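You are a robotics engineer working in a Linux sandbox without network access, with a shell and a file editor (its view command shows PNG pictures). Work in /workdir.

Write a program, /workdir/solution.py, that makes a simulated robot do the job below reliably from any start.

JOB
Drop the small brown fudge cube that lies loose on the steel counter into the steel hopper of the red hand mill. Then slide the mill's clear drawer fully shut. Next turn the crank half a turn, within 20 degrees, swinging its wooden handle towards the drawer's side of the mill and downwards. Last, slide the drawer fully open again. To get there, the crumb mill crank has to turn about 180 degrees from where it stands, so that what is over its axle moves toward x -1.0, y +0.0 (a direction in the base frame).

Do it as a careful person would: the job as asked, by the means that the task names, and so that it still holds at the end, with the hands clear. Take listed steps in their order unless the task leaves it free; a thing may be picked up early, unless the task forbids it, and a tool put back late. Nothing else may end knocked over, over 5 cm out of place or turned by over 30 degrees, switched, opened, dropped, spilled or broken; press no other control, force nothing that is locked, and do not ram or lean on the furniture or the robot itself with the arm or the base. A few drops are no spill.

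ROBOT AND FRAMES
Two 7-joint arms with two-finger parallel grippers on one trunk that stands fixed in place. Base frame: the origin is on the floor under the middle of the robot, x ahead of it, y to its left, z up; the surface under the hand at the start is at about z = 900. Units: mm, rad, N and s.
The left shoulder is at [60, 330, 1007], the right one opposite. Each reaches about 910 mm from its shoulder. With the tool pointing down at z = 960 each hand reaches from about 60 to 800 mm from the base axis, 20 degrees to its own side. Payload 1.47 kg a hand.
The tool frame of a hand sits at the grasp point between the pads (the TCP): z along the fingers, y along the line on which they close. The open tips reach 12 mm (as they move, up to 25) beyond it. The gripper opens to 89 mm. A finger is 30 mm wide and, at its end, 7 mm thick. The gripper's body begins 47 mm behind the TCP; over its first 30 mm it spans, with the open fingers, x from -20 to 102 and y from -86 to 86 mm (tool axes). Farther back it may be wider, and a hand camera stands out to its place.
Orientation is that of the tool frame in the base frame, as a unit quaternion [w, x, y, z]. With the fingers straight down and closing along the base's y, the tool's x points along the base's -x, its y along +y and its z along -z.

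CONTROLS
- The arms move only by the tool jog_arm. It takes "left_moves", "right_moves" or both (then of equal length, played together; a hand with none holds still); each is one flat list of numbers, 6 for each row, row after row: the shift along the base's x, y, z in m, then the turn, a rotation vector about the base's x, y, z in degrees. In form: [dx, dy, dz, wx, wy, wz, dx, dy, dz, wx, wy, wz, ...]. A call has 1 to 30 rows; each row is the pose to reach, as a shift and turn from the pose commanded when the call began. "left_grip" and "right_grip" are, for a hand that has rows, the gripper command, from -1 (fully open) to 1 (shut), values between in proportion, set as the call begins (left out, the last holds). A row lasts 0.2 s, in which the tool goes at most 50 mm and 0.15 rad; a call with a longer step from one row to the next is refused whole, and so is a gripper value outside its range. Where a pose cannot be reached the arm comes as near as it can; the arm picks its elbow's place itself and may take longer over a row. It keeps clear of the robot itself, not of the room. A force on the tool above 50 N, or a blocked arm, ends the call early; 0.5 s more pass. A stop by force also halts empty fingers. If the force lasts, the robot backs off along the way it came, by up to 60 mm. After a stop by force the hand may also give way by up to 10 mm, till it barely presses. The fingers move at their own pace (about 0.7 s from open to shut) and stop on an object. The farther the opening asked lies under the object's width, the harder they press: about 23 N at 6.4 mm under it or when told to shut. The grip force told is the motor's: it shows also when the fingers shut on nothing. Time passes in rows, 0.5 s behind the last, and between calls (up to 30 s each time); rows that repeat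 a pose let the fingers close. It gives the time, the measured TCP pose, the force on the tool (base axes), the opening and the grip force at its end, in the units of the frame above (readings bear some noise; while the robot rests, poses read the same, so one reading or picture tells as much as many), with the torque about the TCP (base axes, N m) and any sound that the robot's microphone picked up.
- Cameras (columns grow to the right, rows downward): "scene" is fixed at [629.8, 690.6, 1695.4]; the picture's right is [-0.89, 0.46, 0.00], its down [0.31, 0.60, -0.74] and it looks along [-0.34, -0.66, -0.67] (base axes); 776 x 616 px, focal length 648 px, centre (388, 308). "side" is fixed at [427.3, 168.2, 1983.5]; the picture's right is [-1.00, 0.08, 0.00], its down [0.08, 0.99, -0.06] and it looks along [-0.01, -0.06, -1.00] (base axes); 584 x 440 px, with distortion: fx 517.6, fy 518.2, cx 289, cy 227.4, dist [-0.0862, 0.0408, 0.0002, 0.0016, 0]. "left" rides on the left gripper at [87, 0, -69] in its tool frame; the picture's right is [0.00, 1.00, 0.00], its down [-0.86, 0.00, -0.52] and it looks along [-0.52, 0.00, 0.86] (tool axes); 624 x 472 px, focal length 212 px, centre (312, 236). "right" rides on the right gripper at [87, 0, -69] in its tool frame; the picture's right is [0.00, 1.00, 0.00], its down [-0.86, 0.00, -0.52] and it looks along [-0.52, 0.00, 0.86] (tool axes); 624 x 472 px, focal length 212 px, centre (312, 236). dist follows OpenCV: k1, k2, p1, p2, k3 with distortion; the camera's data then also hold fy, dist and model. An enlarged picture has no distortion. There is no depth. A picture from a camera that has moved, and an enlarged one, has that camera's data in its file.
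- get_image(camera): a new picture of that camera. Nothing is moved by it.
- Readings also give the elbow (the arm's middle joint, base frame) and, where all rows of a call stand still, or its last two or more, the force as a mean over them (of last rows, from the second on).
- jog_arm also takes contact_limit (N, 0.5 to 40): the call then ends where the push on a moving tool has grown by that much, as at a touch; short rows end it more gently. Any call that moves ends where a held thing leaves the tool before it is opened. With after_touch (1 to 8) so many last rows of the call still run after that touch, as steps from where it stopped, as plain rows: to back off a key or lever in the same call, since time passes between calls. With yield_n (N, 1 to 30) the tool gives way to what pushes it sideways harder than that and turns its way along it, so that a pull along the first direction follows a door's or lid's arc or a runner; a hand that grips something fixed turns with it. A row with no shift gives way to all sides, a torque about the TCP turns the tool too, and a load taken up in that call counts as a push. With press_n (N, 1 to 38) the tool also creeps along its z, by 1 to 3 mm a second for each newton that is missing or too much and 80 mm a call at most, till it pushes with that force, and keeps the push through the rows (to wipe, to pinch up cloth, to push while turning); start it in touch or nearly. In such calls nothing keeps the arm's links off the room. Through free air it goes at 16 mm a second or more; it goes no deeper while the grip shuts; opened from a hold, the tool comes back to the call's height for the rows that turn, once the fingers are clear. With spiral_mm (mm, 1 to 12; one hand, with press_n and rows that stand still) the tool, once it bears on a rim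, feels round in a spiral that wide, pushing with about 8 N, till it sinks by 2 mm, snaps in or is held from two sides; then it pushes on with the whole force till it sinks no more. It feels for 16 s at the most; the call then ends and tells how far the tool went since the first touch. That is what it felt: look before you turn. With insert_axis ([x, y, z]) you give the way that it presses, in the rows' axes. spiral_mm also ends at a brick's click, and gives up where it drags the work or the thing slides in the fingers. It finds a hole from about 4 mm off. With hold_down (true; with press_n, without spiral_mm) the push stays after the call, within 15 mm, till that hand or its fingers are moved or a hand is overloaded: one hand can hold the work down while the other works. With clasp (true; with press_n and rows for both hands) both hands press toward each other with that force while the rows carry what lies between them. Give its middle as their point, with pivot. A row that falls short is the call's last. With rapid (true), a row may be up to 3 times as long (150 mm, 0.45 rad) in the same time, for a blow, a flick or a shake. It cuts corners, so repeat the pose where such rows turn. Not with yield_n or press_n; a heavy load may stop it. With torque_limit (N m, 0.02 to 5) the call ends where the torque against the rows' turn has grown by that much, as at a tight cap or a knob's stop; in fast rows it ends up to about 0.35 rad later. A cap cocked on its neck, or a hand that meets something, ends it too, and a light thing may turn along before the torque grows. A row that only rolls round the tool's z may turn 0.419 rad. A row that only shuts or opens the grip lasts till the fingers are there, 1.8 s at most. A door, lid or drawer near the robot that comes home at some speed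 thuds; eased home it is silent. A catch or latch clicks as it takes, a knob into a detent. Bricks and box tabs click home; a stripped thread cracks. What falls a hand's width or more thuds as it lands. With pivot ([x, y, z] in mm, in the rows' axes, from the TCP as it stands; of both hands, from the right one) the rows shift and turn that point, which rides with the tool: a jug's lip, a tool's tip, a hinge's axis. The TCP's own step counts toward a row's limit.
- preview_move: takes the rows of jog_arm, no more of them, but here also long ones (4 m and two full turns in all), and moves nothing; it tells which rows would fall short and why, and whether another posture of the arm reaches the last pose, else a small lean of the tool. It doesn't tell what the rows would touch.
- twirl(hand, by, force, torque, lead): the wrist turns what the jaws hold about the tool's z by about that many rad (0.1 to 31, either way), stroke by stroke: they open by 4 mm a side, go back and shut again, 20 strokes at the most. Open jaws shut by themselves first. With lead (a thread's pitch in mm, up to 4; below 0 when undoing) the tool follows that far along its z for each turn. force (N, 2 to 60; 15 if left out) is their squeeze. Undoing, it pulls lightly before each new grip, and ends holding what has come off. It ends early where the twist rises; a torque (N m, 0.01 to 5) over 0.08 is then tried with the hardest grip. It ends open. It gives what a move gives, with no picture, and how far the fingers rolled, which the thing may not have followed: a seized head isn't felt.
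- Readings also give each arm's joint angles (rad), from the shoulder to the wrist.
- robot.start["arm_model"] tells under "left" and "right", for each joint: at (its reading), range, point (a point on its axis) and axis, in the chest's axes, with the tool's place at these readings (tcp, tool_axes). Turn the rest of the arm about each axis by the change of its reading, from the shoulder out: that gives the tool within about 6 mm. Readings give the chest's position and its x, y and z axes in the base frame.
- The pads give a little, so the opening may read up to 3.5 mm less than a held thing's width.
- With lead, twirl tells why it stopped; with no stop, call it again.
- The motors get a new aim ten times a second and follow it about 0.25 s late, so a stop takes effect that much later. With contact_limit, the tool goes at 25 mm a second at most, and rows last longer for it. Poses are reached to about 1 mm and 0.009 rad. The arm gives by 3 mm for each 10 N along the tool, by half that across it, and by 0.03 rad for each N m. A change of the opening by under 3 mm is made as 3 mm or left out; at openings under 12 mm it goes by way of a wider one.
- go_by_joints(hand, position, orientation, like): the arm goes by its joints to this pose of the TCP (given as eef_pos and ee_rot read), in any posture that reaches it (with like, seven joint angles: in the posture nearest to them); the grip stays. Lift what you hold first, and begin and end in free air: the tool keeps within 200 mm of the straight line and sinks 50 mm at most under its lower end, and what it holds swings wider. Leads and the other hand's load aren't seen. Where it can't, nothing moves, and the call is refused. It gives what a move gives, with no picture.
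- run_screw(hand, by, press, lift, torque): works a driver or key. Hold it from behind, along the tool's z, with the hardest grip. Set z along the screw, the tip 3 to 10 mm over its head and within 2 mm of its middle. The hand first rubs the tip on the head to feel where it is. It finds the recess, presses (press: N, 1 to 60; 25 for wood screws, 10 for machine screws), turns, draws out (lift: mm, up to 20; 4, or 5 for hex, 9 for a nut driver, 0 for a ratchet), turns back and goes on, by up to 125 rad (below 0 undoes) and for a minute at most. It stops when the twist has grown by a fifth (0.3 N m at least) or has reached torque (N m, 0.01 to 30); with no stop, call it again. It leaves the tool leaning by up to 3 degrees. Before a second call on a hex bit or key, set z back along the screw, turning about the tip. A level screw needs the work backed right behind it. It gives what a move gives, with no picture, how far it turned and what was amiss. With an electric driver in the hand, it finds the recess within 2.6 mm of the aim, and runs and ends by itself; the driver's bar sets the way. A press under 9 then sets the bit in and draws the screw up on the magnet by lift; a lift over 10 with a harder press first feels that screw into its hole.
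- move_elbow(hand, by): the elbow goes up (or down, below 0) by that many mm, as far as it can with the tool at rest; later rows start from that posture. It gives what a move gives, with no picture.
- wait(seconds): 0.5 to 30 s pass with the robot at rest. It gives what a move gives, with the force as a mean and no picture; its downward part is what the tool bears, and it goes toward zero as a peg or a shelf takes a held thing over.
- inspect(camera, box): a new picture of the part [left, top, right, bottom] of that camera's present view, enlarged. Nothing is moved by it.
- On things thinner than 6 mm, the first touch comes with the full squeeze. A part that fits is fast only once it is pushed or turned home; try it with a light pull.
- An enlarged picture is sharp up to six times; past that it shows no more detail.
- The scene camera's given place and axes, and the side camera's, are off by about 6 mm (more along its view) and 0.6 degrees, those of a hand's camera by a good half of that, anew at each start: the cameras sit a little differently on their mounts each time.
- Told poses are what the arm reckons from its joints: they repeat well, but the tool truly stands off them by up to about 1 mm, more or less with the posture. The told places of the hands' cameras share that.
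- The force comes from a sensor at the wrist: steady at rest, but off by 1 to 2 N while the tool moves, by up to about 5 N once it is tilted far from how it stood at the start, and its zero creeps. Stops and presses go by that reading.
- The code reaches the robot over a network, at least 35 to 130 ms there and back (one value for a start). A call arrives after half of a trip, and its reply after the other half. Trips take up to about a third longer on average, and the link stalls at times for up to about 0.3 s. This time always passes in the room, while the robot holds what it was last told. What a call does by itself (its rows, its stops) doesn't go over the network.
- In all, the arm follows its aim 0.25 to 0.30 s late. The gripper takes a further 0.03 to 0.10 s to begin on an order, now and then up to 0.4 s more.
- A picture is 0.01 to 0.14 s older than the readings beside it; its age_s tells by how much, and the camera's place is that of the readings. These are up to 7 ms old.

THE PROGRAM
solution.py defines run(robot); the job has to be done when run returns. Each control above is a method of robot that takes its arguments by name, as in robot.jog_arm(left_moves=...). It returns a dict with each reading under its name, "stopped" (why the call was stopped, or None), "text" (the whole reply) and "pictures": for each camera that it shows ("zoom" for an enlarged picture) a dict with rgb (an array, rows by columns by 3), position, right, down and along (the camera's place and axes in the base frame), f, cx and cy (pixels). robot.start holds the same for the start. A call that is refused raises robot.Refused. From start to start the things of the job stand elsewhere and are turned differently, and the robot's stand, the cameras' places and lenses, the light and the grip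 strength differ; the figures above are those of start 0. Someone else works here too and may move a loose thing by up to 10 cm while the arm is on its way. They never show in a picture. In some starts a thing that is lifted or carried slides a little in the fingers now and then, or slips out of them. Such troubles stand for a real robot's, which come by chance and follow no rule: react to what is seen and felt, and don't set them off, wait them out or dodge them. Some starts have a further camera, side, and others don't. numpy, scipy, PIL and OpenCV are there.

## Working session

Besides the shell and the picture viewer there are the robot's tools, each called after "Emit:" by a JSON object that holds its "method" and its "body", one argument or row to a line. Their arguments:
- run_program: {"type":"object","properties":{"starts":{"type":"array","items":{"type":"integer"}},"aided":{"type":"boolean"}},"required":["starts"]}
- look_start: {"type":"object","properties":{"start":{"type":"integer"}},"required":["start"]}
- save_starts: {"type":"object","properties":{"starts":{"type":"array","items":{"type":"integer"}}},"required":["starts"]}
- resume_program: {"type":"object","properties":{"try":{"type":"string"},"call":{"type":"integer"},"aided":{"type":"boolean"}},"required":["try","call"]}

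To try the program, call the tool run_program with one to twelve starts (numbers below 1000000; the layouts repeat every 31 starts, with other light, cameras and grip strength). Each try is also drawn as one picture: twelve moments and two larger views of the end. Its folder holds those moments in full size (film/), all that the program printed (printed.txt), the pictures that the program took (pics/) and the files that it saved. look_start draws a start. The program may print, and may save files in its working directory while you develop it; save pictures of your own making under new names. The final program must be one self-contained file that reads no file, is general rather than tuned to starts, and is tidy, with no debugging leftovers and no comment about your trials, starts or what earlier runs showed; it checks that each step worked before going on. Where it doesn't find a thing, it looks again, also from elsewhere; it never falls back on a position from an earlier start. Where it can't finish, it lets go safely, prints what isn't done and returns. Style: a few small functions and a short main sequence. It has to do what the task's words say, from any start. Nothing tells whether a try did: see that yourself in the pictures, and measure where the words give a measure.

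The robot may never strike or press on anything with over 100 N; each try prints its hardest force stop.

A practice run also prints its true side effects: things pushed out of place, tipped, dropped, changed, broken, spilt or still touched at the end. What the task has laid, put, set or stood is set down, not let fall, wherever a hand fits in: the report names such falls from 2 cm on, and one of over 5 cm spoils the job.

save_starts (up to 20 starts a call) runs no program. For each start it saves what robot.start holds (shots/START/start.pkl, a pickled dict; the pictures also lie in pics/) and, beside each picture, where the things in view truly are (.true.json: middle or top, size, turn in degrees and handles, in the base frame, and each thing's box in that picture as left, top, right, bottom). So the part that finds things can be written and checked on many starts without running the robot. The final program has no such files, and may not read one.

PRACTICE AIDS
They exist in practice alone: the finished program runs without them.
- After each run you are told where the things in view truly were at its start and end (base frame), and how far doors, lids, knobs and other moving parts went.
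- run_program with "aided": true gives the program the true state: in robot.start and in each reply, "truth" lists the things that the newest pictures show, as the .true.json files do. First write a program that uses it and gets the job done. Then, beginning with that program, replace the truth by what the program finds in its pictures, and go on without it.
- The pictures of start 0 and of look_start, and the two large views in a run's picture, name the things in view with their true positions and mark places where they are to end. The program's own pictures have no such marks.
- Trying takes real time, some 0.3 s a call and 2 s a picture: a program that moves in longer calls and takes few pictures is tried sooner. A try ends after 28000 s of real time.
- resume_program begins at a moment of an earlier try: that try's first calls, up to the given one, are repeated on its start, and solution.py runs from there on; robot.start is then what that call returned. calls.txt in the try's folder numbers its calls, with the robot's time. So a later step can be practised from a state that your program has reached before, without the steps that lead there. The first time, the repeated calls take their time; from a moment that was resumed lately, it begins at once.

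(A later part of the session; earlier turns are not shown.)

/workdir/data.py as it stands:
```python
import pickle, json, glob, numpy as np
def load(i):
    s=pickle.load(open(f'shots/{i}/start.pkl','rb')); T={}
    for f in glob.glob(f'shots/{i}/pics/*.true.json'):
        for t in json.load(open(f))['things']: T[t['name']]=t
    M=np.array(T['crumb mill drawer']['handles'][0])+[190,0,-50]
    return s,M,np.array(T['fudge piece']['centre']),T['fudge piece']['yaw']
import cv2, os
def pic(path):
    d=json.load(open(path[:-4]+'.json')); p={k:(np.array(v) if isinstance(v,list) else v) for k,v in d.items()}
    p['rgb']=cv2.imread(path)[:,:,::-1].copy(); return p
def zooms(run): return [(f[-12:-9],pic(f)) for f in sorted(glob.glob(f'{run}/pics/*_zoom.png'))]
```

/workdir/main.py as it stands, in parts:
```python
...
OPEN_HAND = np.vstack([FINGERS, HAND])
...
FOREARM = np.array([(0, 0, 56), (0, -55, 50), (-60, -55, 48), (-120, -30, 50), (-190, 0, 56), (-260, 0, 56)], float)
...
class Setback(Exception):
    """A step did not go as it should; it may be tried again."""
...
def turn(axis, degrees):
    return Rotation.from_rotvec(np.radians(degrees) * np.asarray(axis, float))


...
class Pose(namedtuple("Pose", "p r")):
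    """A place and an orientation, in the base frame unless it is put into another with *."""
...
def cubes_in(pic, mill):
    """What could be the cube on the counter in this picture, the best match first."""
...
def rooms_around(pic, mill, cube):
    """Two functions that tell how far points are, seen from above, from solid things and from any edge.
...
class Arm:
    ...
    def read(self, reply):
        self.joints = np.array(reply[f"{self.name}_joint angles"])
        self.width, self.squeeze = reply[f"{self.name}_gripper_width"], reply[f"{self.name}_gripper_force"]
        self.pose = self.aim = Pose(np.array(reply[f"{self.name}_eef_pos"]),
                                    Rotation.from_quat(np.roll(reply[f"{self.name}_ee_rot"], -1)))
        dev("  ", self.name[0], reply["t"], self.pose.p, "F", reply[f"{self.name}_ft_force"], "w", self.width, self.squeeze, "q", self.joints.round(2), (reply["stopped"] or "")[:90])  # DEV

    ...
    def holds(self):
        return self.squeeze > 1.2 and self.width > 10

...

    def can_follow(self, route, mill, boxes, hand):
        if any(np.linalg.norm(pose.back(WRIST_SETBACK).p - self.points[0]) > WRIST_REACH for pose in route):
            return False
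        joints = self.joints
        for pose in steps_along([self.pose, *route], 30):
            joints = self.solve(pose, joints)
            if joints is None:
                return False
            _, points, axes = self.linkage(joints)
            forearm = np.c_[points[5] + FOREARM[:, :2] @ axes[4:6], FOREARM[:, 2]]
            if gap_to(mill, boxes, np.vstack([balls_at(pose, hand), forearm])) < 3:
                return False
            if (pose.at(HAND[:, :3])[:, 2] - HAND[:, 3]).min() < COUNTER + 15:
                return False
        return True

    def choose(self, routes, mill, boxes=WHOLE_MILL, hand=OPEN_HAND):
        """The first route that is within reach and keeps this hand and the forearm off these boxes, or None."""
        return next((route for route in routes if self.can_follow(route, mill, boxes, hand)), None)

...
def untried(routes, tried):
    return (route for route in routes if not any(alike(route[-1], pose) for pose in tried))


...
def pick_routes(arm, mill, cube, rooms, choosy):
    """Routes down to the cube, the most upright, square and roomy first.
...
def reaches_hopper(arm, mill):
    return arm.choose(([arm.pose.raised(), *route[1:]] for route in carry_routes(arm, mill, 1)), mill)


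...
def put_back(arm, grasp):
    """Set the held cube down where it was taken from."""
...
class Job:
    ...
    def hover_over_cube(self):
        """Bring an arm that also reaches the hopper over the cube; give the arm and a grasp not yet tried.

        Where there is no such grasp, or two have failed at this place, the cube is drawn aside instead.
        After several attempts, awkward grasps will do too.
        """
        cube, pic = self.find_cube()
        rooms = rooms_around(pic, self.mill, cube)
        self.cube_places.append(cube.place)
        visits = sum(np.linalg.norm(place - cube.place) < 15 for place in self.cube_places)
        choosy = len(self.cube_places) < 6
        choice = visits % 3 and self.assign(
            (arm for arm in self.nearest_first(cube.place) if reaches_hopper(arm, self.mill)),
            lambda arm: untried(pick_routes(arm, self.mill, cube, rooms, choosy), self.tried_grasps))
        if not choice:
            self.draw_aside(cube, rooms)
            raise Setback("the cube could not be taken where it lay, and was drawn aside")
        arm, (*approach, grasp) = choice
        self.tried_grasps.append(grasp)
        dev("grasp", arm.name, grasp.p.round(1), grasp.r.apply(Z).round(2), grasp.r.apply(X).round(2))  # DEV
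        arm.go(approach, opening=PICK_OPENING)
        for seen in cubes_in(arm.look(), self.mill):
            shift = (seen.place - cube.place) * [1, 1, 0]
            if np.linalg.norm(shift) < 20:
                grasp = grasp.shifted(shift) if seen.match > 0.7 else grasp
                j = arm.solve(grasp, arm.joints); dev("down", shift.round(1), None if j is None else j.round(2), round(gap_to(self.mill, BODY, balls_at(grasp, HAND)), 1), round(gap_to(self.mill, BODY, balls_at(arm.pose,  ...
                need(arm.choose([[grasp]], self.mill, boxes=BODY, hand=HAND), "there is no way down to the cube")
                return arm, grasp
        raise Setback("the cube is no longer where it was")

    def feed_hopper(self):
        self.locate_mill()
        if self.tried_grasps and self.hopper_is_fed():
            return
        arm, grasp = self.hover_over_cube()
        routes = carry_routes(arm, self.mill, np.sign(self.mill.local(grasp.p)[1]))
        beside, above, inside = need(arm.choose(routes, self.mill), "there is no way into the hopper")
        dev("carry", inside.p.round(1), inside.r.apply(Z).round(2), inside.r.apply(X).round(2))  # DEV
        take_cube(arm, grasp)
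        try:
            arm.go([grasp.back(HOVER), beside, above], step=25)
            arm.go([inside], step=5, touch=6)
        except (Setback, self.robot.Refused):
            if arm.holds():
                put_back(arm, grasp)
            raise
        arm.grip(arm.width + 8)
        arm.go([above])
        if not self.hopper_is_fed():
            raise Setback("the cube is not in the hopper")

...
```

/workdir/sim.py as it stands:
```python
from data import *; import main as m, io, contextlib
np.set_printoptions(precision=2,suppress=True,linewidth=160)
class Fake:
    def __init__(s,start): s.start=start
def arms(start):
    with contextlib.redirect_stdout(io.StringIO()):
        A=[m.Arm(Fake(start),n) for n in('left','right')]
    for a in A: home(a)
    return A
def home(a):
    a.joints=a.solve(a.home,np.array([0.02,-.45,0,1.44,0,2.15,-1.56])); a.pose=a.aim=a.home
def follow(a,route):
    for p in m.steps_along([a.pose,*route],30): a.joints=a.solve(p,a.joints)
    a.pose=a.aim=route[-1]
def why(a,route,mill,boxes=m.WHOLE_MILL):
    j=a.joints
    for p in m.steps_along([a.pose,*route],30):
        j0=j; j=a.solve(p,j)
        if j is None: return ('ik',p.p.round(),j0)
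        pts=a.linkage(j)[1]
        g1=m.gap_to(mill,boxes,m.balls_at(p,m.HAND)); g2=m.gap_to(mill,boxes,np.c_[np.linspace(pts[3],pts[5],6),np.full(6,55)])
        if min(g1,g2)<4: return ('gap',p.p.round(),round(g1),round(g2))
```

```bash
cd /workdir && cp main_v25.py main.py && python - <<'E'
s=open('main.py').read()
def rep(a,b,n=1):
    global s
    assert s.count(a)==n,(a,s.count(a))
    s=s.replace(a,b)
rep('def can_follow(self, route, mill, boxes, hand):','def can_follow(self, route, mill, boxes, hand, slack):')
rep('axes[4:6], FOREARM[:, 2]]','axes[4:6], FOREARM[:, 2] + slack]')
rep('''hand=OPEN_HAND):
        """The first route that is within reach and keeps this hand and the forearm off these boxes, or None."""
''','''hand=OPEN_HAND, slack=0):
        """The first route that is within reach and keeps the hand and the forearm off the boxes, or None.

        With slack, the forearm has to keep so much farther off.
        """
''')
rep('self.can_follow(route, mill, boxes, hand)), None)','self.can_follow(route, mill, boxes, hand, slack)), None)')
rep('''            lambda arm: untried(pick_routes(arm, self.mill, cube, rooms, choosy), self.tried_grasps))
''','''            lambda arm: untried(pick_routes(arm, self.mill, cube, rooms, choosy), self.tried_grasps),
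            slack=15 if choosy and self.tried_grasps else 0)
''')
open('main.py','w').write(s)
E
cat t25.py
```

```text
from sim import *; import sys
from multiprocessing import Pool
m.dev=lambda *a:None
S=load(0)[0]
def one(d):
    st=int(d.split('start')[1]); _,M,F,yaw=load(st%31); mill=m.Pose(M,m.turn(m.Z,0))
    for n,P in zooms(d)[:6]:
        if abs(P['position'][2]-1258)>25: continue
        cs=[c for c in m.cubes_in(P,mill)[:1] if c.match>.77]
        if not cs or np.linalg.norm((P['position']-cs[0].place)[:2])>130: continue
        c=cs[0]; rooms=m.rooms_around(P,mill,c); L,R=arms(S); a=min((L,R),key=lambda a:np.linalg.norm(c.place-a.points[0]))
        r=a.choose(m.pick_routes(a,mill,c,rooms,3),mill)
        if not r: return f'{d} {n} L{st%31} {(c.place-M).round()} NONE solid{rooms[0]([c.place])[0]:.0f}'
        g=r[-1]; y=g.r.apply(m.Y); sk=(np.degrees(np.arctan2(y[1],y[0]))-c.yaw+45)%90-45; roll=np.degrees(np.arcsin(y[2]))
        sg=m.roominess(0,m.balls_at(g,m.OPEN_HAND),rooms)[1]
        return f'{d} {n} L{st%31} {(c.place-M).round()} skew{sk:.0f} roll{roll:.0f} up{-g.r.apply(m.Z)[2]:.2f} solid{sg:.0f}' + (' !' if abs(sk)>20 or abs(roll)>12 or sg<12 else '')
if __name__=='__main__':
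    ds=[d for k in ('013','014','017','024','025','026','030','031') for d in sorted(glob.glob(f'runs/{k}_*'))]
    with Pool(2) as p: R=p.map(one,ds)
    print(len(R),sum(r is None for r in R))
    for r in R:
        if r and ('NONE' in r or '!' in r): print(r)
```

```bash
cd /workdir && nproc && cat > t35.py <<'E'
from sim import *; import sys
from multiprocessing import Pool
m.dev=lambda *a:None
S=load(0)[0]
def one(d):
    st=int(d.split('start')[1]); _,M,F,yaw=load(st%31); mill=m.Pose(M,m.turn(m.Z,0))
    for f in sorted(glob.glob(d+'/pics/*_zoom.png'))[:6]:
        P=pic(f)
        if abs(P['position'][2]-1258)>25: continue
        cs=[c for c in m.cubes_in(P,mill)[:1] if c.match>.77]
        if not cs or np.linalg.norm((P['position']-cs[0].place)[:2])>130: continue
        c=cs[0]; rooms=m.rooms_around(P,mill,c); A=sorted(arms(S),key=lambda a:np.linalg.norm(c.place-a.points[0]))
        out=[]
        for slack in (0,12):
            for a in A:
                if not m.reaches_hopper(a,mill): continue
                r=a.choose(m.pick_routes(a,mill,c,rooms,True),mill,slack=slack)
                if r: break
            if not r: out.append('NONE'); continue
            g=r[-1]; y=g.r.apply(m.Y); sk=(np.degrees(np.arctan2(y[1],y[0]))-c.yaw+45)%90-45; roll=np.degrees(np.arcsin(y[2]))
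            out.append(f'{a.name} skew{sk:.0f} roll{roll:.0f} up{-g.r.apply(m.Z)[2]:.2f} X{g.r.apply(m.X).round(1)}')
        return f'{d} L{st%31} {(c.place-M).round()}',*out
if __name__=='__main__':
    ds=[d for k in ('024','025','026','030','031','042','044') for d in sorted(glob.glob(f'runs/{k}_*'))]
    with Pool(4) as p: R=p.map(one,ds)
    print(len(R),sum(r is None for r in R))
    for r in R:
        if r and r[1]!=r[2]: print(*r,sep=' | ')
E
timeout 570 python t35.py
```

```text
2
81 0
runs/024_start101 L8 [-141.  158.    8.] | left skew0 roll0 up1.00 X[-0.9 -0.3 -0. ] | left skew-0 roll0 up1.00 X[ 0.9  0.3 -0. ]
runs/024_start96 L3 [-152.  104.    8.] | left skew0 roll0 up0.98 X[ 0.6  0.8 -0.2] | left skew0 roll0 up0.87 X[-0.5 -0.7  0.5]
runs/025_start106 L13 [-179.   92.    8.] | left skew-0 roll0 up0.94 X[ 0.1 -0.9  0.3] | left skew-0 roll0 up0.87 X[ 0.1 -0.9  0.5]
runs/025_start107 L14 [-25. 206.   8.] | left skew0 roll-10 up0.98 X[ 1.  -0.3 -0. ] | left skew16 roll10 up0.98 X[-0. -1. -0.]
runs/025_start108 L15 [-119.  118.    8.] | left skew0 roll0 up0.98 X[-0.2 -1.   0.2] | left skew0 roll0 up0.98 X[ 0.2  1.  -0.2]
runs/025_start110 L17 [ 93. 146.   8.] | left skew0 roll0 up0.98 X[ 0.7 -0.7  0.2] | left skew0 roll-0 up0.94 X[ 0.7 -0.7  0.3]
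runs/025_start111 L18 [  8. 161.   8.] | left skew0 roll-0 up1.00 X[ 1.  -0.2 -0. ] | left skew0 roll0 up0.94 X[ 0.9 -0.2  0.3]
runs/025_start112 L19 [-96. 134.   8.] | left skew0 roll-10 up0.97 X[-0.9 -0.4  0.2] | left skew0 roll0 up0.87 X[-0.8 -0.4  0.5]
runs/026_start23456 L20 [-114.  105.    8.] | left skew0 roll0 up0.77 X[ 0.5 -0.6  0.6] | left skew0 roll20 up0.94 X[ 0.7  0.7 -0. ]
runs/026_start34567 L2 [ 30. 150.   8.] | left skew-0 roll-0 up0.94 X[ 0.7 -0.6  0.3] | left skew-0 roll10 up0.98 X[ 0.7 -0.7 -0. ]
runs/026_start5003 L12 [  5. 141.   8.] | left skew-0 roll0 up0.98 X[ 0.8  0.6 -0.2] | left skew0 roll0 up0.94 X[ 0.7  0.6 -0.3]
runs/026_start6121 L14 [-23. 205.   8.] | left skew0 roll-10 up0.98 X[ 1.  -0.3 -0. ] | left skew-16 roll0 up0.98 X[ 0.8 -0.6 -0.2]
runs/026_start7300 L15 [-125.  118.    8.] | left skew0 roll0 up0.98 X[-0.2 -1.   0.2] | left skew0 roll0 up0.98 X[ 0.2  1.  -0.2]
runs/026_start8449 L17 [ 97. 142.   8.] | left skew0 roll0 up0.98 X[ 0.7 -0.7  0.2] | left skew0 roll-0 up0.94 X[ 0.7 -0.7  0.3]
runs/026_start999999 L1 [-197.  181.    8.] | left skew-0 roll0 up1.00 X[-0.5 -0.9 -0. ] | left skew0 roll0 up1.00 X[ 0.9 -0.5 -0. ]
runs/030_start222222 L14 [-25. 211.   8.] | left skew0 roll-10 up0.98 X[ 1.  -0.3 -0. ] | left skew0 roll10 up0.98 X[-0.3 -1.  -0. ]
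runs/030_start45678 L15 [-125.  118.    8.] | left skew0 roll0 up0.98 X[-0.2 -1.   0.2] | left skew0 roll0 up0.98 X[ 0.2  1.  -0.2]
runs/030_start777777 L18 [  8. 159.   8.] | left skew0 roll0 up1.00 X[ 1.  -0.3 -0. ] | left skew0 roll-0 up0.94 X[ 0.9 -0.3  0.3]
runs/031_start23 L23 [-127.   98.    8.] | left skew-0 roll0 up0.94 X[ 0.4 -0.9  0.3] | left skew0 roll0 up0.87 X[ 0.4 -0.8  0.5]
runs/042_start1005 L13 [-179.   98.    8.] | left skew0 roll0 up0.94 X[ 0.1 -0.9  0.3] | left skew0 roll10 up0.93 X[ 0.2 -0.9  0.3]
runs/042_start1006 L14 [-28. 207.   8.] | left skew0 roll-10 up0.98 X[ 1.  -0.3 -0. ] | left skew-16 roll-10 up0.97 X[ 0.8 -0.6  0.2]
runs/044_start3101 L1 [-189.  179.    8.] | left skew-0 roll0 up1.00 X[-0.5 -0.9 -0. ] | left skew0 roll0 up1.00 X[ 0.9 -0.5 -0. ]
runs/044_start3102 L2 [ 30. 154.   8.] | left skew-0 roll-0 up0.94 X[ 0.7 -0.6  0.3] | left skew-0 roll10 up0.98 X[ 0.7 -0.7 -0. ]
```

```bash
cd /workdir && sed -i 's/slack=15 if choosy and self.tried_grasps else 0)/slack=11 if choosy else 0)/' main.py && cp main.py main_v26.py && cp main.py solution.py && awk 'length>118 && !/# DEV/' main.py; python -c "import main"; python -c "print([(s,s%31) for s in (3102,2170+2,2170+14,2170+20,2170+3,2170+13,2170+19,2170+23,2170+22,2170+7,2170+21,2170+30)])"
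```

```text
[(3102, 2), (2172, 2), (2184, 14), (2190, 20), (2173, 3), (2183, 13), (2189, 19), (2193, 23), (2192, 22), (2177, 7), (2191, 21), (2200, 30)]
```

Emit:
{"method": "run_program", "body": {
  "starts": [3102,2184,2190,2173,2183,2189,2193,2192,2191,2200]
}}

```text
start 3102: the program ran to its end; ended at 131 s after 60 calls; force stops 0; side effects: none; picture: runs/046_start3102/film.png
truly, at the start (base frame, mm): fudge piece middle [507.0, 70.0, 908.0], turned 50.0 degrees; crumb mill hopper top [480.0, -80.0, 1065.0], turned -90.0 degrees; crumb mill drawer middle [376.0, -80.0, 939.0], slid to 90.0 (shut 0.0, open 90.0); crumb mill crank middle [480.0, -93.0, 1036.0], turned to 0.0 degrees (shut 0.0, open 360.0); induction plate heat dial middle [439.0, 240.0, 937.0], turned to 210.0 degrees (shut 210.0, open 0.0); induction plate middle [615.0, 320.0, 932.0], turned -90.0 degrees; crumb mill middle [480.0, -80.0, 1017.0], turned -90.0 degrees
truly, at the end (base frame, mm): fudge piece middle [467.0, -83.0, 1070.0], turned 90.0 degrees; crumb mill hopper top [480.0, -80.0, 1065.0], turned -90.0 degrees; crumb mill drawer middle [376.0, -80.0, 939.0], slid to 90.0 (shut 0.0, open 90.0); crumb mill crank middle [480.0, -93.0, 1024.0], turned to 182.3 degrees (shut 0.0, open 360.0); juice beaker middle [378.0, -450.0, 937.0], turned -180.0 degrees; induction plate heat dial middle [439.0, 240.0, 937.0], turned to 210.0 degrees (shut 210.0, open 0.0); crumb mill middle [480.0, -80.0, 1017.0], turned -90.0 degrees; citrus press lever middle [615.0, -640.0, 1280.0], turned to 80.0 degrees (shut 80.0, open 0.0)
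truly, parts that move: crumb mill drawer slides from 0 (shut) to 90 (open) mm: 90 at the start, -0 to 90 on the way, 90 at the end; crumb mill crank turns from 0 (shut) to 360 (open) degrees: 0 at the start, 0 to 182.3 on the way, 182.3 at the end; induction plate heat dial turns from 210 (shut) to 0 (open) degrees: 210 at the start, 210 to 210 on the way, 210 at the end; citrus press lever turns from 80 (shut) to 0 (open) degrees: 80 at the start, 80 to 80 on the way, 80 at the end; whisk drawer slides from 0 (shut) to 595 (open) mm: 0 at the start, 0 to 0 on the way, 0 at the end
Done.

start 2184: the program ran to its end; ended at 137 s after 60 calls; force stops 0; side effects: none; picture: runs/046_start2184/film.png
truly, at the start (base frame, mm): fudge piece middle [503.0, 228.0, 908.0], turned -107.0 degrees; crumb mill hopper top [530.0, 20.0, 1065.0], turned -90.0 degrees; crumb mill drawer middle [426.0, 20.0, 939.0], slid to 90.0 (shut 0.0, open 90.0); crumb mill crank middle [530.0, 6.0, 1036.0], turned to 0.0 degrees (shut 0.0, open 360.0); crumb mill middle [530.0, 20.0, 1017.0], turned -90.0 degrees
truly, at the end (base frame, mm): fudge piece middle [507.0, 1.0, 1069.0], turned 180.0 degrees; crumb mill hopper top [530.0, 20.0, 1065.0], turned -90.0 degrees; crumb mill drawer middle [426.0, 20.0, 939.0], slid to 90.0 (shut 0.0, open 90.0); crumb mill crank middle [530.0, 6.0, 1024.0], turned to 176.0 degrees (shut 0.0, open 360.0); juice beaker middle [428.0, -350.0, 937.0], turned 180.0 degrees; induction plate heat dial middle [489.0, 340.0, 937.0], turned to 210.0 degrees (shut 210.0, open 0.0); citrus press lever middle [665.0, -540.0, 1280.0], turned to 80.0 degrees (shut 80.0, open 0.0)
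truly, parts that move: crumb mill drawer slides from 0 (shut) to 90 (open) mm: 90 at the start, -0 to 90 on the way, 90 at the end; crumb mill crank turns from 0 (shut) to 360 (open) degrees: 0 at the start, 0 to 176 on the way, 176 at the end; induction plate heat dial turns from 210 (shut) to 0 (open) degrees: 210 at the start, 210 to 210 on the way, 210 at the end; citrus press lever turns from 80 (shut) to 0 (open) degrees: 80 at the start, 80 to 80 on the way, 80 at the end; whisk drawer slides from 0 (shut) to 595 (open) mm: 0 at the start, 0 to 0 on the way, 0 at the end
Done.

start 2190: the program ran to its end; ended at 135 s after 61 calls; force stops 0; side effects: none; picture: runs/046_start2190/film.png
truly, at the start (base frame, mm): fudge piece middle [465.0, 174.0, 908.0], turned -134.0 degrees; crumb mill hopper top [580.0, 70.0, 1065.0], turned -90.0 degrees; crumb mill drawer middle [476.0, 70.0, 939.0], slid to 90.0 (shut 0.0, open 90.0); crumb mill crank middle [580.0, 56.0, 1036.0], turned to 0.0 degrees (shut 0.0, open 360.0)
truly, at the end (base frame, mm): fudge piece middle [567.0, 43.0, 1070.0], turned 180.0 degrees; crumb mill hopper top [580.0, 70.0, 1065.0], turned -90.0 degrees; crumb mill drawer middle [476.0, 70.0, 939.0], slid to 90.0 (shut 0.0, open 90.0); crumb mill crank middle [580.0, 56.0, 1024.0], turned to 183.8 degrees (shut 0.0, open 360.0); juice beaker middle [478.0, -300.0, 937.0], turned 180.0 degrees; induction plate heat dial middle [539.0, 390.0, 937.0], turned to 210.0 degrees (shut 210.0, open 0.0); citrus press lever middle [715.0, -490.0, 1280.0], turned to 80.0 degrees (shut 80.0, open 0.0)
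truly, parts that move: crumb mill drawer slides from 0 (shut) to 90 (open) mm: 90 at the start, -0 to 90 on the way, 90 at the end; crumb mill crank turns from 0 (shut) to 360 (open) degrees: 0 at the start, 0 to 183.8 on the way, 183.8 at the end; induction plate heat dial turns from 210 (shut) to 0 (open) degrees: 210 at the start, 210 to 210 on the way, 210 at the end; citrus press lever turns from 80 (shut) to 0 (open) degrees: 80 at the start, 80 to 80 on the way, 80 at the end; sugar cupboard door turns from 0 (shut) to 110 (open) degrees: 0 at the start, 0 to 0 on the way, 0 at the end; whisk drawer slides from 0 (shut) to 595 (open) mm: 0 at the start, 0 to 0 on the way, 0 at the end
Done.

start 2173: the program ran to its end; ended at 180 s after 83 calls; force stops 0; side effects: none; picture: runs/046_start2173/film.png
truly, at the start (base frame, mm): fudge piece middle [376.0, 173.0, 908.0], turned -34.0 degrees; crumb mill hopper top [530.0, 70.0, 1065.0], turned -90.0 degrees; crumb mill drawer middle [426.0, 70.0, 939.0], slid to 90.0 (shut 0.0, open 90.0); crumb mill crank middle [530.0, 56.0, 1036.0], turned to 0.0 degrees (shut 0.0, open 360.0); crumb mill middle [530.0, 70.0, 1017.0], turned -90.0 degrees
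truly, at the end (base frame, mm): fudge piece middle [507.0, 63.0, 1069.0], turned 0.0 degrees; crumb mill hopper top [530.0, 70.0, 1065.0], turned -90.0 degrees; crumb mill drawer middle [426.0, 70.0, 939.0], slid to 90.0 (shut 0.0, open 90.0); crumb mill crank middle [531.0, 56.0, 1024.0], turned to 189.0 degrees (shut 0.0, open 360.0); juice beaker middle [428.0, -300.0, 937.0], turned 180.0 degrees; citrus press lever middle [665.0, -490.0, 1280.0], turned to 80.0 degrees (shut 80.0, open 0.0); induction plate heat dial middle [489.0, 390.0, 937.0], turned to 210.0 degrees (shut 210.0, open 0.0)
truly, parts that move: crumb mill drawer slides from 0 (shut) to 90 (open) mm: 90 at the start, -0 to 90 on the way, 90 at the end; crumb mill crank turns from 0 (shut) to 360 (open) degrees: 0 at the start, 0 to 189.1 on the way, 189 at the end; induction plate heat dial turns from 210 (shut) to 0 (open) degrees: 210 at the start, 210 to 210 on the way, 210 at the end; citrus press lever turns from 80 (shut) to 0 (open) degrees: 80 at the start, 80 to 80 on the way, 80 at the end; sugar cupboard door turns from 0 (shut) to 110 (open) degrees: 0 at the start, 0 to 0 on the way, 0 at the end; whisk drawer slides from 0 (shut) to 595 (open) mm: 0 at the start, 0 to 0 on the way, 0 at the end
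feed_hopper: the fingers missed the cube
Done.

start 2183: the program ran to its end; ended at 133 s after 60 calls; force stops 0; side effects: none; picture: runs/046_start2183/film.png
truly, at the start (base frame, mm): fudge piece middle [351.0, 164.0, 908.0], turned -172.0 degrees; crumb mill hopper top [530.0, 70.0, 1065.0], turned -90.0 degrees; crumb mill drawer middle [426.0, 70.0, 939.0], slid to 90.0 (shut 0.0, open 90.0); crumb mill crank middle [530.0, 56.0, 1036.0], turned to 0.0 degrees (shut 0.0, open 360.0); crumb mill middle [530.0, 70.0, 1017.0], turned -90.0 degrees
truly, at the end (base frame, mm): fudge piece middle [509.0, 69.0, 1073.0], turned -34.0 degrees; crumb mill hopper top [530.0, 70.0, 1065.0], turned -90.0 degrees; crumb mill drawer middle [426.0, 70.0, 939.0], slid to 90.0 (shut 0.0, open 90.0); crumb mill crank middle [530.0, 56.0, 1024.0], turned to 180.2 degrees (shut 0.0, open 360.0); juice beaker middle [428.0, -300.0, 937.0], turned 180.0 degrees; citrus press lever middle [665.0, -490.0, 1280.0], turned to 80.0 degrees (shut 80.0, open 0.0); induction plate heat dial middle [489.0, 390.0, 937.0], turned to 210.0 degrees (shut 210.0, open 0.0)
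truly, parts that move: crumb mill drawer slides from 0 (shut) to 90 (open) mm: 90 at the start, -0 to 90 on the way, 90 at the end; crumb mill crank turns from 0 (shut) to 360 (open) degrees: 0 at the start, 0 to 180.2 on the way, 180.2 at the end; induction plate heat dial turns from 210 (shut) to 0 (open) degrees: 210 at the start, 210 to 210 on the way, 210 at the end; citrus press lever turns from 80 (shut) to 0 (open) degrees: 80 at the start, 80 to 80 on the way, 80 at the end; sugar cupboard door turns from 0 (shut) to 110 (open) degrees: 0 at the start, 0 to 0 on the way, 0 at the end; whisk drawer slides from 0 (shut) to 595 (open) mm: 0 at the start, 0 to 0 on the way, 0 at the end
Done.

start 2189: the program ran to its end; ended at 130 s after 59 calls; force stops 0; side effects: none; picture: runs/046_start2189/film.png
truly, at the start (base frame, mm): fudge piece middle [483.0, 152.0, 908.0], turned -60.0 degrees; crumb mill hopper top [580.0, 20.0, 1065.0], turned -90.0 degrees; crumb mill drawer middle [476.0, 20.0, 939.0], slid to 90.0 (shut 0.0, open 90.0); crumb mill crank middle [580.0, 6.0, 1036.0], turned to 0.0 degrees (shut 0.0, open 360.0)
truly, at the end (base frame, mm): fudge piece middle [566.0, 46.0, 1070.0], turned 0.0 degrees; crumb mill hopper top [580.0, 20.0, 1065.0], turned -90.0 degrees; crumb mill drawer middle [476.0, 20.0, 939.0], slid to 90.0 (shut 0.0, open 90.0); crumb mill crank middle [580.0, 6.0, 1024.0], turned to 176.4 degrees (shut 0.0, open 360.0); juice beaker middle [478.0, -350.0, 937.0], turned 180.0 degrees; induction plate heat dial middle [539.0, 340.0, 937.0], turned to 210.0 degrees (shut 210.0, open 0.0)
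truly, parts that move: crumb mill drawer slides from 0 (shut) to 90 (open) mm: 90 at the start, -0 to 90 on the way, 90 at the end; crumb mill crank turns from 0 (shut) to 360 (open) degrees: 0 at the start, 0 to 176.4 on the way, 176.4 at the end; induction plate heat dial turns from 210 (shut) to 0 (open) degrees: 210 at the start, 210 to 210 on the way, 210 at the end; sugar cupboard door turns from 0 (shut) to 110 (open) degrees: 0 at the start, 0 to 0 on the way, 0 at the end; citrus press lever turns from 80 (shut) to 0 (open) degrees: 80 at the start, 80 to 80 on the way, 80 at the end; whisk drawer slides from 0 (shut) to 595 (open) mm: 0 at the start, 0 to 0 on the way, 0 at the end
Done.

start 2193: the program ran to its end; ended at 132 s after 59 calls; force stops 0; side effects: none; picture: runs/046_start2193/film.png
truly, at the start (base frame, mm): fudge piece middle [355.0, 119.0, 908.0], turned 24.0 degrees; crumb mill hopper top [480.0, 20.0, 1065.0], turned -90.0 degrees; crumb mill drawer middle [376.0, 20.0, 939.0], slid to 90.0 (shut 0.0, open 90.0); crumb mill crank middle [480.0, 6.0, 1036.0], turned to 0.0 degrees (shut 0.0, open 360.0); crumb mill middle [480.0, 20.0, 1017.0], turned -90.0 degrees
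truly, at the end (base frame, mm): fudge piece middle [456.0, 39.0, 1071.0], turned -1.0 degrees; crumb mill hopper top [480.0, 20.0, 1065.0], turned -90.0 degrees; crumb mill drawer middle [376.0, 20.0, 939.0], slid to 90.0 (shut 0.0, open 90.0); crumb mill crank middle [480.0, 6.0, 1024.0], turned to 182.0 degrees (shut 0.0, open 360.0); juice beaker middle [378.0, -350.0, 937.0], turned 180.0 degrees; citrus press lever middle [615.0, -540.0, 1280.0], turned to 80.0 degrees (shut 80.0, open 0.0); induction plate heat dial middle [439.0, 340.0, 937.0], turned to 210.0 degrees (shut 210.0, open 0.0)
truly, parts that move: crumb mill drawer slides from 0 (shut) to 90 (open) mm: 90 at the start, -0 to 90 on the way, 90 at the end; crumb mill crank turns from 0 (shut) to 360 (open) degrees: 0 at the start, 0 to 182 on the way, 182 at the end; induction plate heat dial turns from 210 (shut) to 0 (open) degrees: 210 at the start, 210 to 210 on the way, 210 at the end; citrus press lever turns from 80 (shut) to 0 (open) degrees: 80 at the start, 80 to 80 on the way, 80 at the end; sugar cupboard door turns from 0 (shut) to 110 (open) degrees: 0 at the start, 0 to 0 on the way, 0 at the end; whisk drawer slides from 0 (shut) to 595 (open) mm: 0 at the start, 0 to 0 on the way, 0 at the end
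Done.

start 2192: the program ran to its end; ended at 189 s after 80 calls; force stops 0; side effects: none; picture: runs/046_start2192/film.png
truly, at the start (base frame, mm): fudge piece middle [689.0, 152.0, 908.0], turned -129.0 degrees; crumb mill hopper top [580.0, 120.0, 1065.0], turned -90.0 degrees; crumb mill drawer middle [476.0, 120.0, 939.0], slid to 90.0 (shut 0.0, open 90.0); crumb mill crank middle [580.0, 107.0, 1036.0], turned to 0.0 degrees (shut 0.0, open 360.0)
truly, at the end (base frame, mm): fudge piece middle [561.0, 143.0, 1070.0], turned -127.0 degrees; crumb mill hopper top [580.0, 120.0, 1065.0], turned -90.0 degrees; crumb mill drawer middle [476.0, 120.0, 939.0], slid to 90.0 (shut 0.0, open 90.0); crumb mill crank middle [580.0, 107.0, 1024.0], turned to 182.8 degrees (shut 0.0, open 360.0); juice beaker middle [478.0, -250.0, 937.0], turned -180.0 degrees; citrus press lever middle [715.0, -440.0, 1280.0], turned to 80.0 degrees (shut 80.0, open 0.0); induction plate heat dial middle [539.0, 440.0, 937.0], turned to 210.0 degrees (shut 210.0, open 0.0)
truly, parts that move: crumb mill drawer slides from 0 (shut) to 90 (open) mm: 90 at the start, -0 to 90 on the way, 90 at the end; crumb mill crank turns from 0 (shut) to 360 (open) degrees: 0 at the start, 0 to 182.8 on the way, 182.8 at the end; induction plate heat dial turns from 210 (shut) to 0 (open) degrees: 210 at the start, 210 to 210 on the way, 210 at the end; citrus press lever turns from 80 (shut) to 0 (open) degrees: 80 at the start, 80 to 80 on the way, 80 at the end; whisk drawer slides from 0 (shut) to 595 (open) mm: 0 at the start, 0 to 0 on the way, 0 at the end
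feed_hopper: the cube could not be taken where it lay, and was drawn aside
Done.

start 2191: the program ran to its end; ended at 172 s after 75 calls; force stops 0; side effects: none; picture: runs/046_start2191/film.png
truly, at the start (base frame, mm): fudge piece middle [460.0, 318.0, 908.0], turned 93.0 degrees; crumb mill hopper top [530.0, 20.0, 1065.0], turned -90.0 degrees; crumb mill drawer middle [426.0, 20.0, 939.0], slid to 90.0 (shut 0.0, open 90.0); crumb mill crank middle [530.0, 6.0, 1036.0], turned to 0.0 degrees (shut 0.0, open 360.0); crumb mill middle [530.0, 20.0, 1017.0], turned -90.0 degrees
truly, at the end (base frame, mm): fudge piece middle [520.0, 13.0, 1071.0], turned 143.0 degrees; crumb mill hopper top [530.0, 20.0, 1065.0], turned -90.0 degrees; crumb mill drawer middle [426.0, 20.0, 939.0], slid to 90.0 (shut 0.0, open 90.0); crumb mill crank middle [531.0, 6.0, 1024.0], turned to 186.1 degrees (shut 0.0, open 360.0); juice beaker middle [428.0, -350.0, 937.0], turned 180.0 degrees; induction plate heat dial middle [489.0, 340.0, 937.0], turned to 210.0 degrees (shut 210.0, open 0.0); citrus press lever middle [665.0, -540.0, 1280.0], turned to 80.0 degrees (shut 80.0, open 0.0)
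truly, parts that move: crumb mill drawer slides from 0 (shut) to 90 (open) mm: 90 at the start, -0 to 90 on the way, 90 at the end; crumb mill crank turns from 0 (shut) to 360 (open) degrees: 0 at the start, 0 to 186.1 on the way, 186.1 at the end; induction plate heat dial turns from 210 (shut) to 0 (open) degrees: 210 at the start, 210 to 210 on the way, 210 at the end; citrus press lever turns from 80 (shut) to 0 (open) degrees: 80 at the start, 80 to 80 on the way, 80 at the end; sugar cupboard door turns from 0 (shut) to 110 (open) degrees: 0 at the start, 0 to 0 on the way, 0 at the end; whisk drawer slides from 0 (shut) to 595 (open) mm: 0 at the start, 0 to 0 on the way, 0 at the end
feed_hopper: the cube could not be taken where it lay, and was drawn aside
Done.

start 2200: the program ran to its end; ended at 164 s after 75 calls; force stops 0; side effects: none; picture: runs/046_start2200/film.png
truly, at the start (base frame, mm): fudge piece middle [406.0, 145.0, 908.0], turned 107.0 degrees; crumb mill hopper top [580.0, 70.0, 1065.0], turned -90.0 degrees; crumb mill drawer middle [476.0, 70.0, 939.0], slid to 90.0 (shut 0.0, open 90.0); crumb mill crank middle [580.0, 56.0, 1036.0], turned to 0.0 degrees (shut 0.0, open 360.0)
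truly, at the end (base frame, mm): fudge piece middle [557.0, 75.0, 1069.0], turned 90.0 degrees; crumb mill hopper top [580.0, 70.0, 1065.0], turned -90.0 degrees; crumb mill drawer middle [476.0, 70.0, 939.0], slid to 90.0 (shut 0.0, open 90.0); crumb mill crank middle [580.0, 56.0, 1024.0], turned to 181.5 degrees (shut 0.0, open 360.0); juice beaker middle [478.0, -300.0, 937.0], turned 180.0 degrees; induction plate heat dial middle [539.0, 390.0, 937.0], turned to 210.0 degrees (shut 210.0, open 0.0); citrus press lever middle [715.0, -490.0, 1280.0], turned to 80.0 degrees (shut 80.0, open 0.0)
truly, parts that move: crumb mill drawer slides from 0 (shut) to 90 (open) mm: 90 at the start, -0 to 90 on the way, 90 at the end; crumb mill crank turns from 0 (shut) to 360 (open) degrees: 0 at the start, 0 to 181.5 on the way, 181.5 at the end; induction plate heat dial turns from 210 (shut) to 0 (open) degrees: 210 at the start, 210 to 210 on the way, 210 at the end; citrus press lever turns from 80 (shut) to 0 (open) degrees: 80 at the start, 80 to 80 on the way, 80 at the end; sugar cupboard door turns from 0 (shut) to 110 (open) degrees: 0 at the start, 0 to 0 on the way, 0 at the end; whisk drawer slides from 0 (shut) to 595 (open) mm: 0 at the start, 0 to 0 on the way, 0 at the end
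feed_hopper: the cube could not be taken where it lay, and was drawn aside
Done.
```

```bash
cd /workdir && python - <<'E'
s=open('main.py').read()
a='''            if arm.holds():
                put_back(arm, grasp)
            raise
'''
b='''            if not arm.holds():
                raise Setback("the cube slipped from the fingers") from None
            put_back(arm, grasp)
            raise
'''
assert s.count(a)==1
open('main.py','w').write(s.replace(a,b))
E
cp main.py main_v27.py; grep -v '# DEV' main.py > solution.py; cp solution.py final_v27.py; awk 'length>118' solution.py; python - <<'E'
import ast,re,collections
src=open('/workdir/solution.py').read(); t=ast.parse(src)
names=set()
for n in ast.walk(t):
    if isinstance(n,(ast.FunctionDef,ast.ClassDef)): names.add(n.name)
    if isinstance(n,ast.Name) and isinstance(n.ctx,ast.Store): names.add(n.id)
    if isinstance(n,ast.Attribute) and isinstance(n.ctx,ast.Store): names.add(n.attr)
    if isinstance(n,ast.alias): names.add(n.asname or n.name)
print([x for x in names if len(re.findall(r'\b'+x+r'\b',src))<2])
print([l for l in src.splitlines() if re.search(r'open\(|truth|DEV|dev\(|start \d|trial',l)])
import sys; sys.path.insert(0,'/workdir'); import solution
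print(len(src.splitlines()), 4030%31)
E
ls runs | grep -c "start40[3-6][0-9]$"; rm -f log.txt
```

```text
['run', '__mul__']
[]
830 0
0
```

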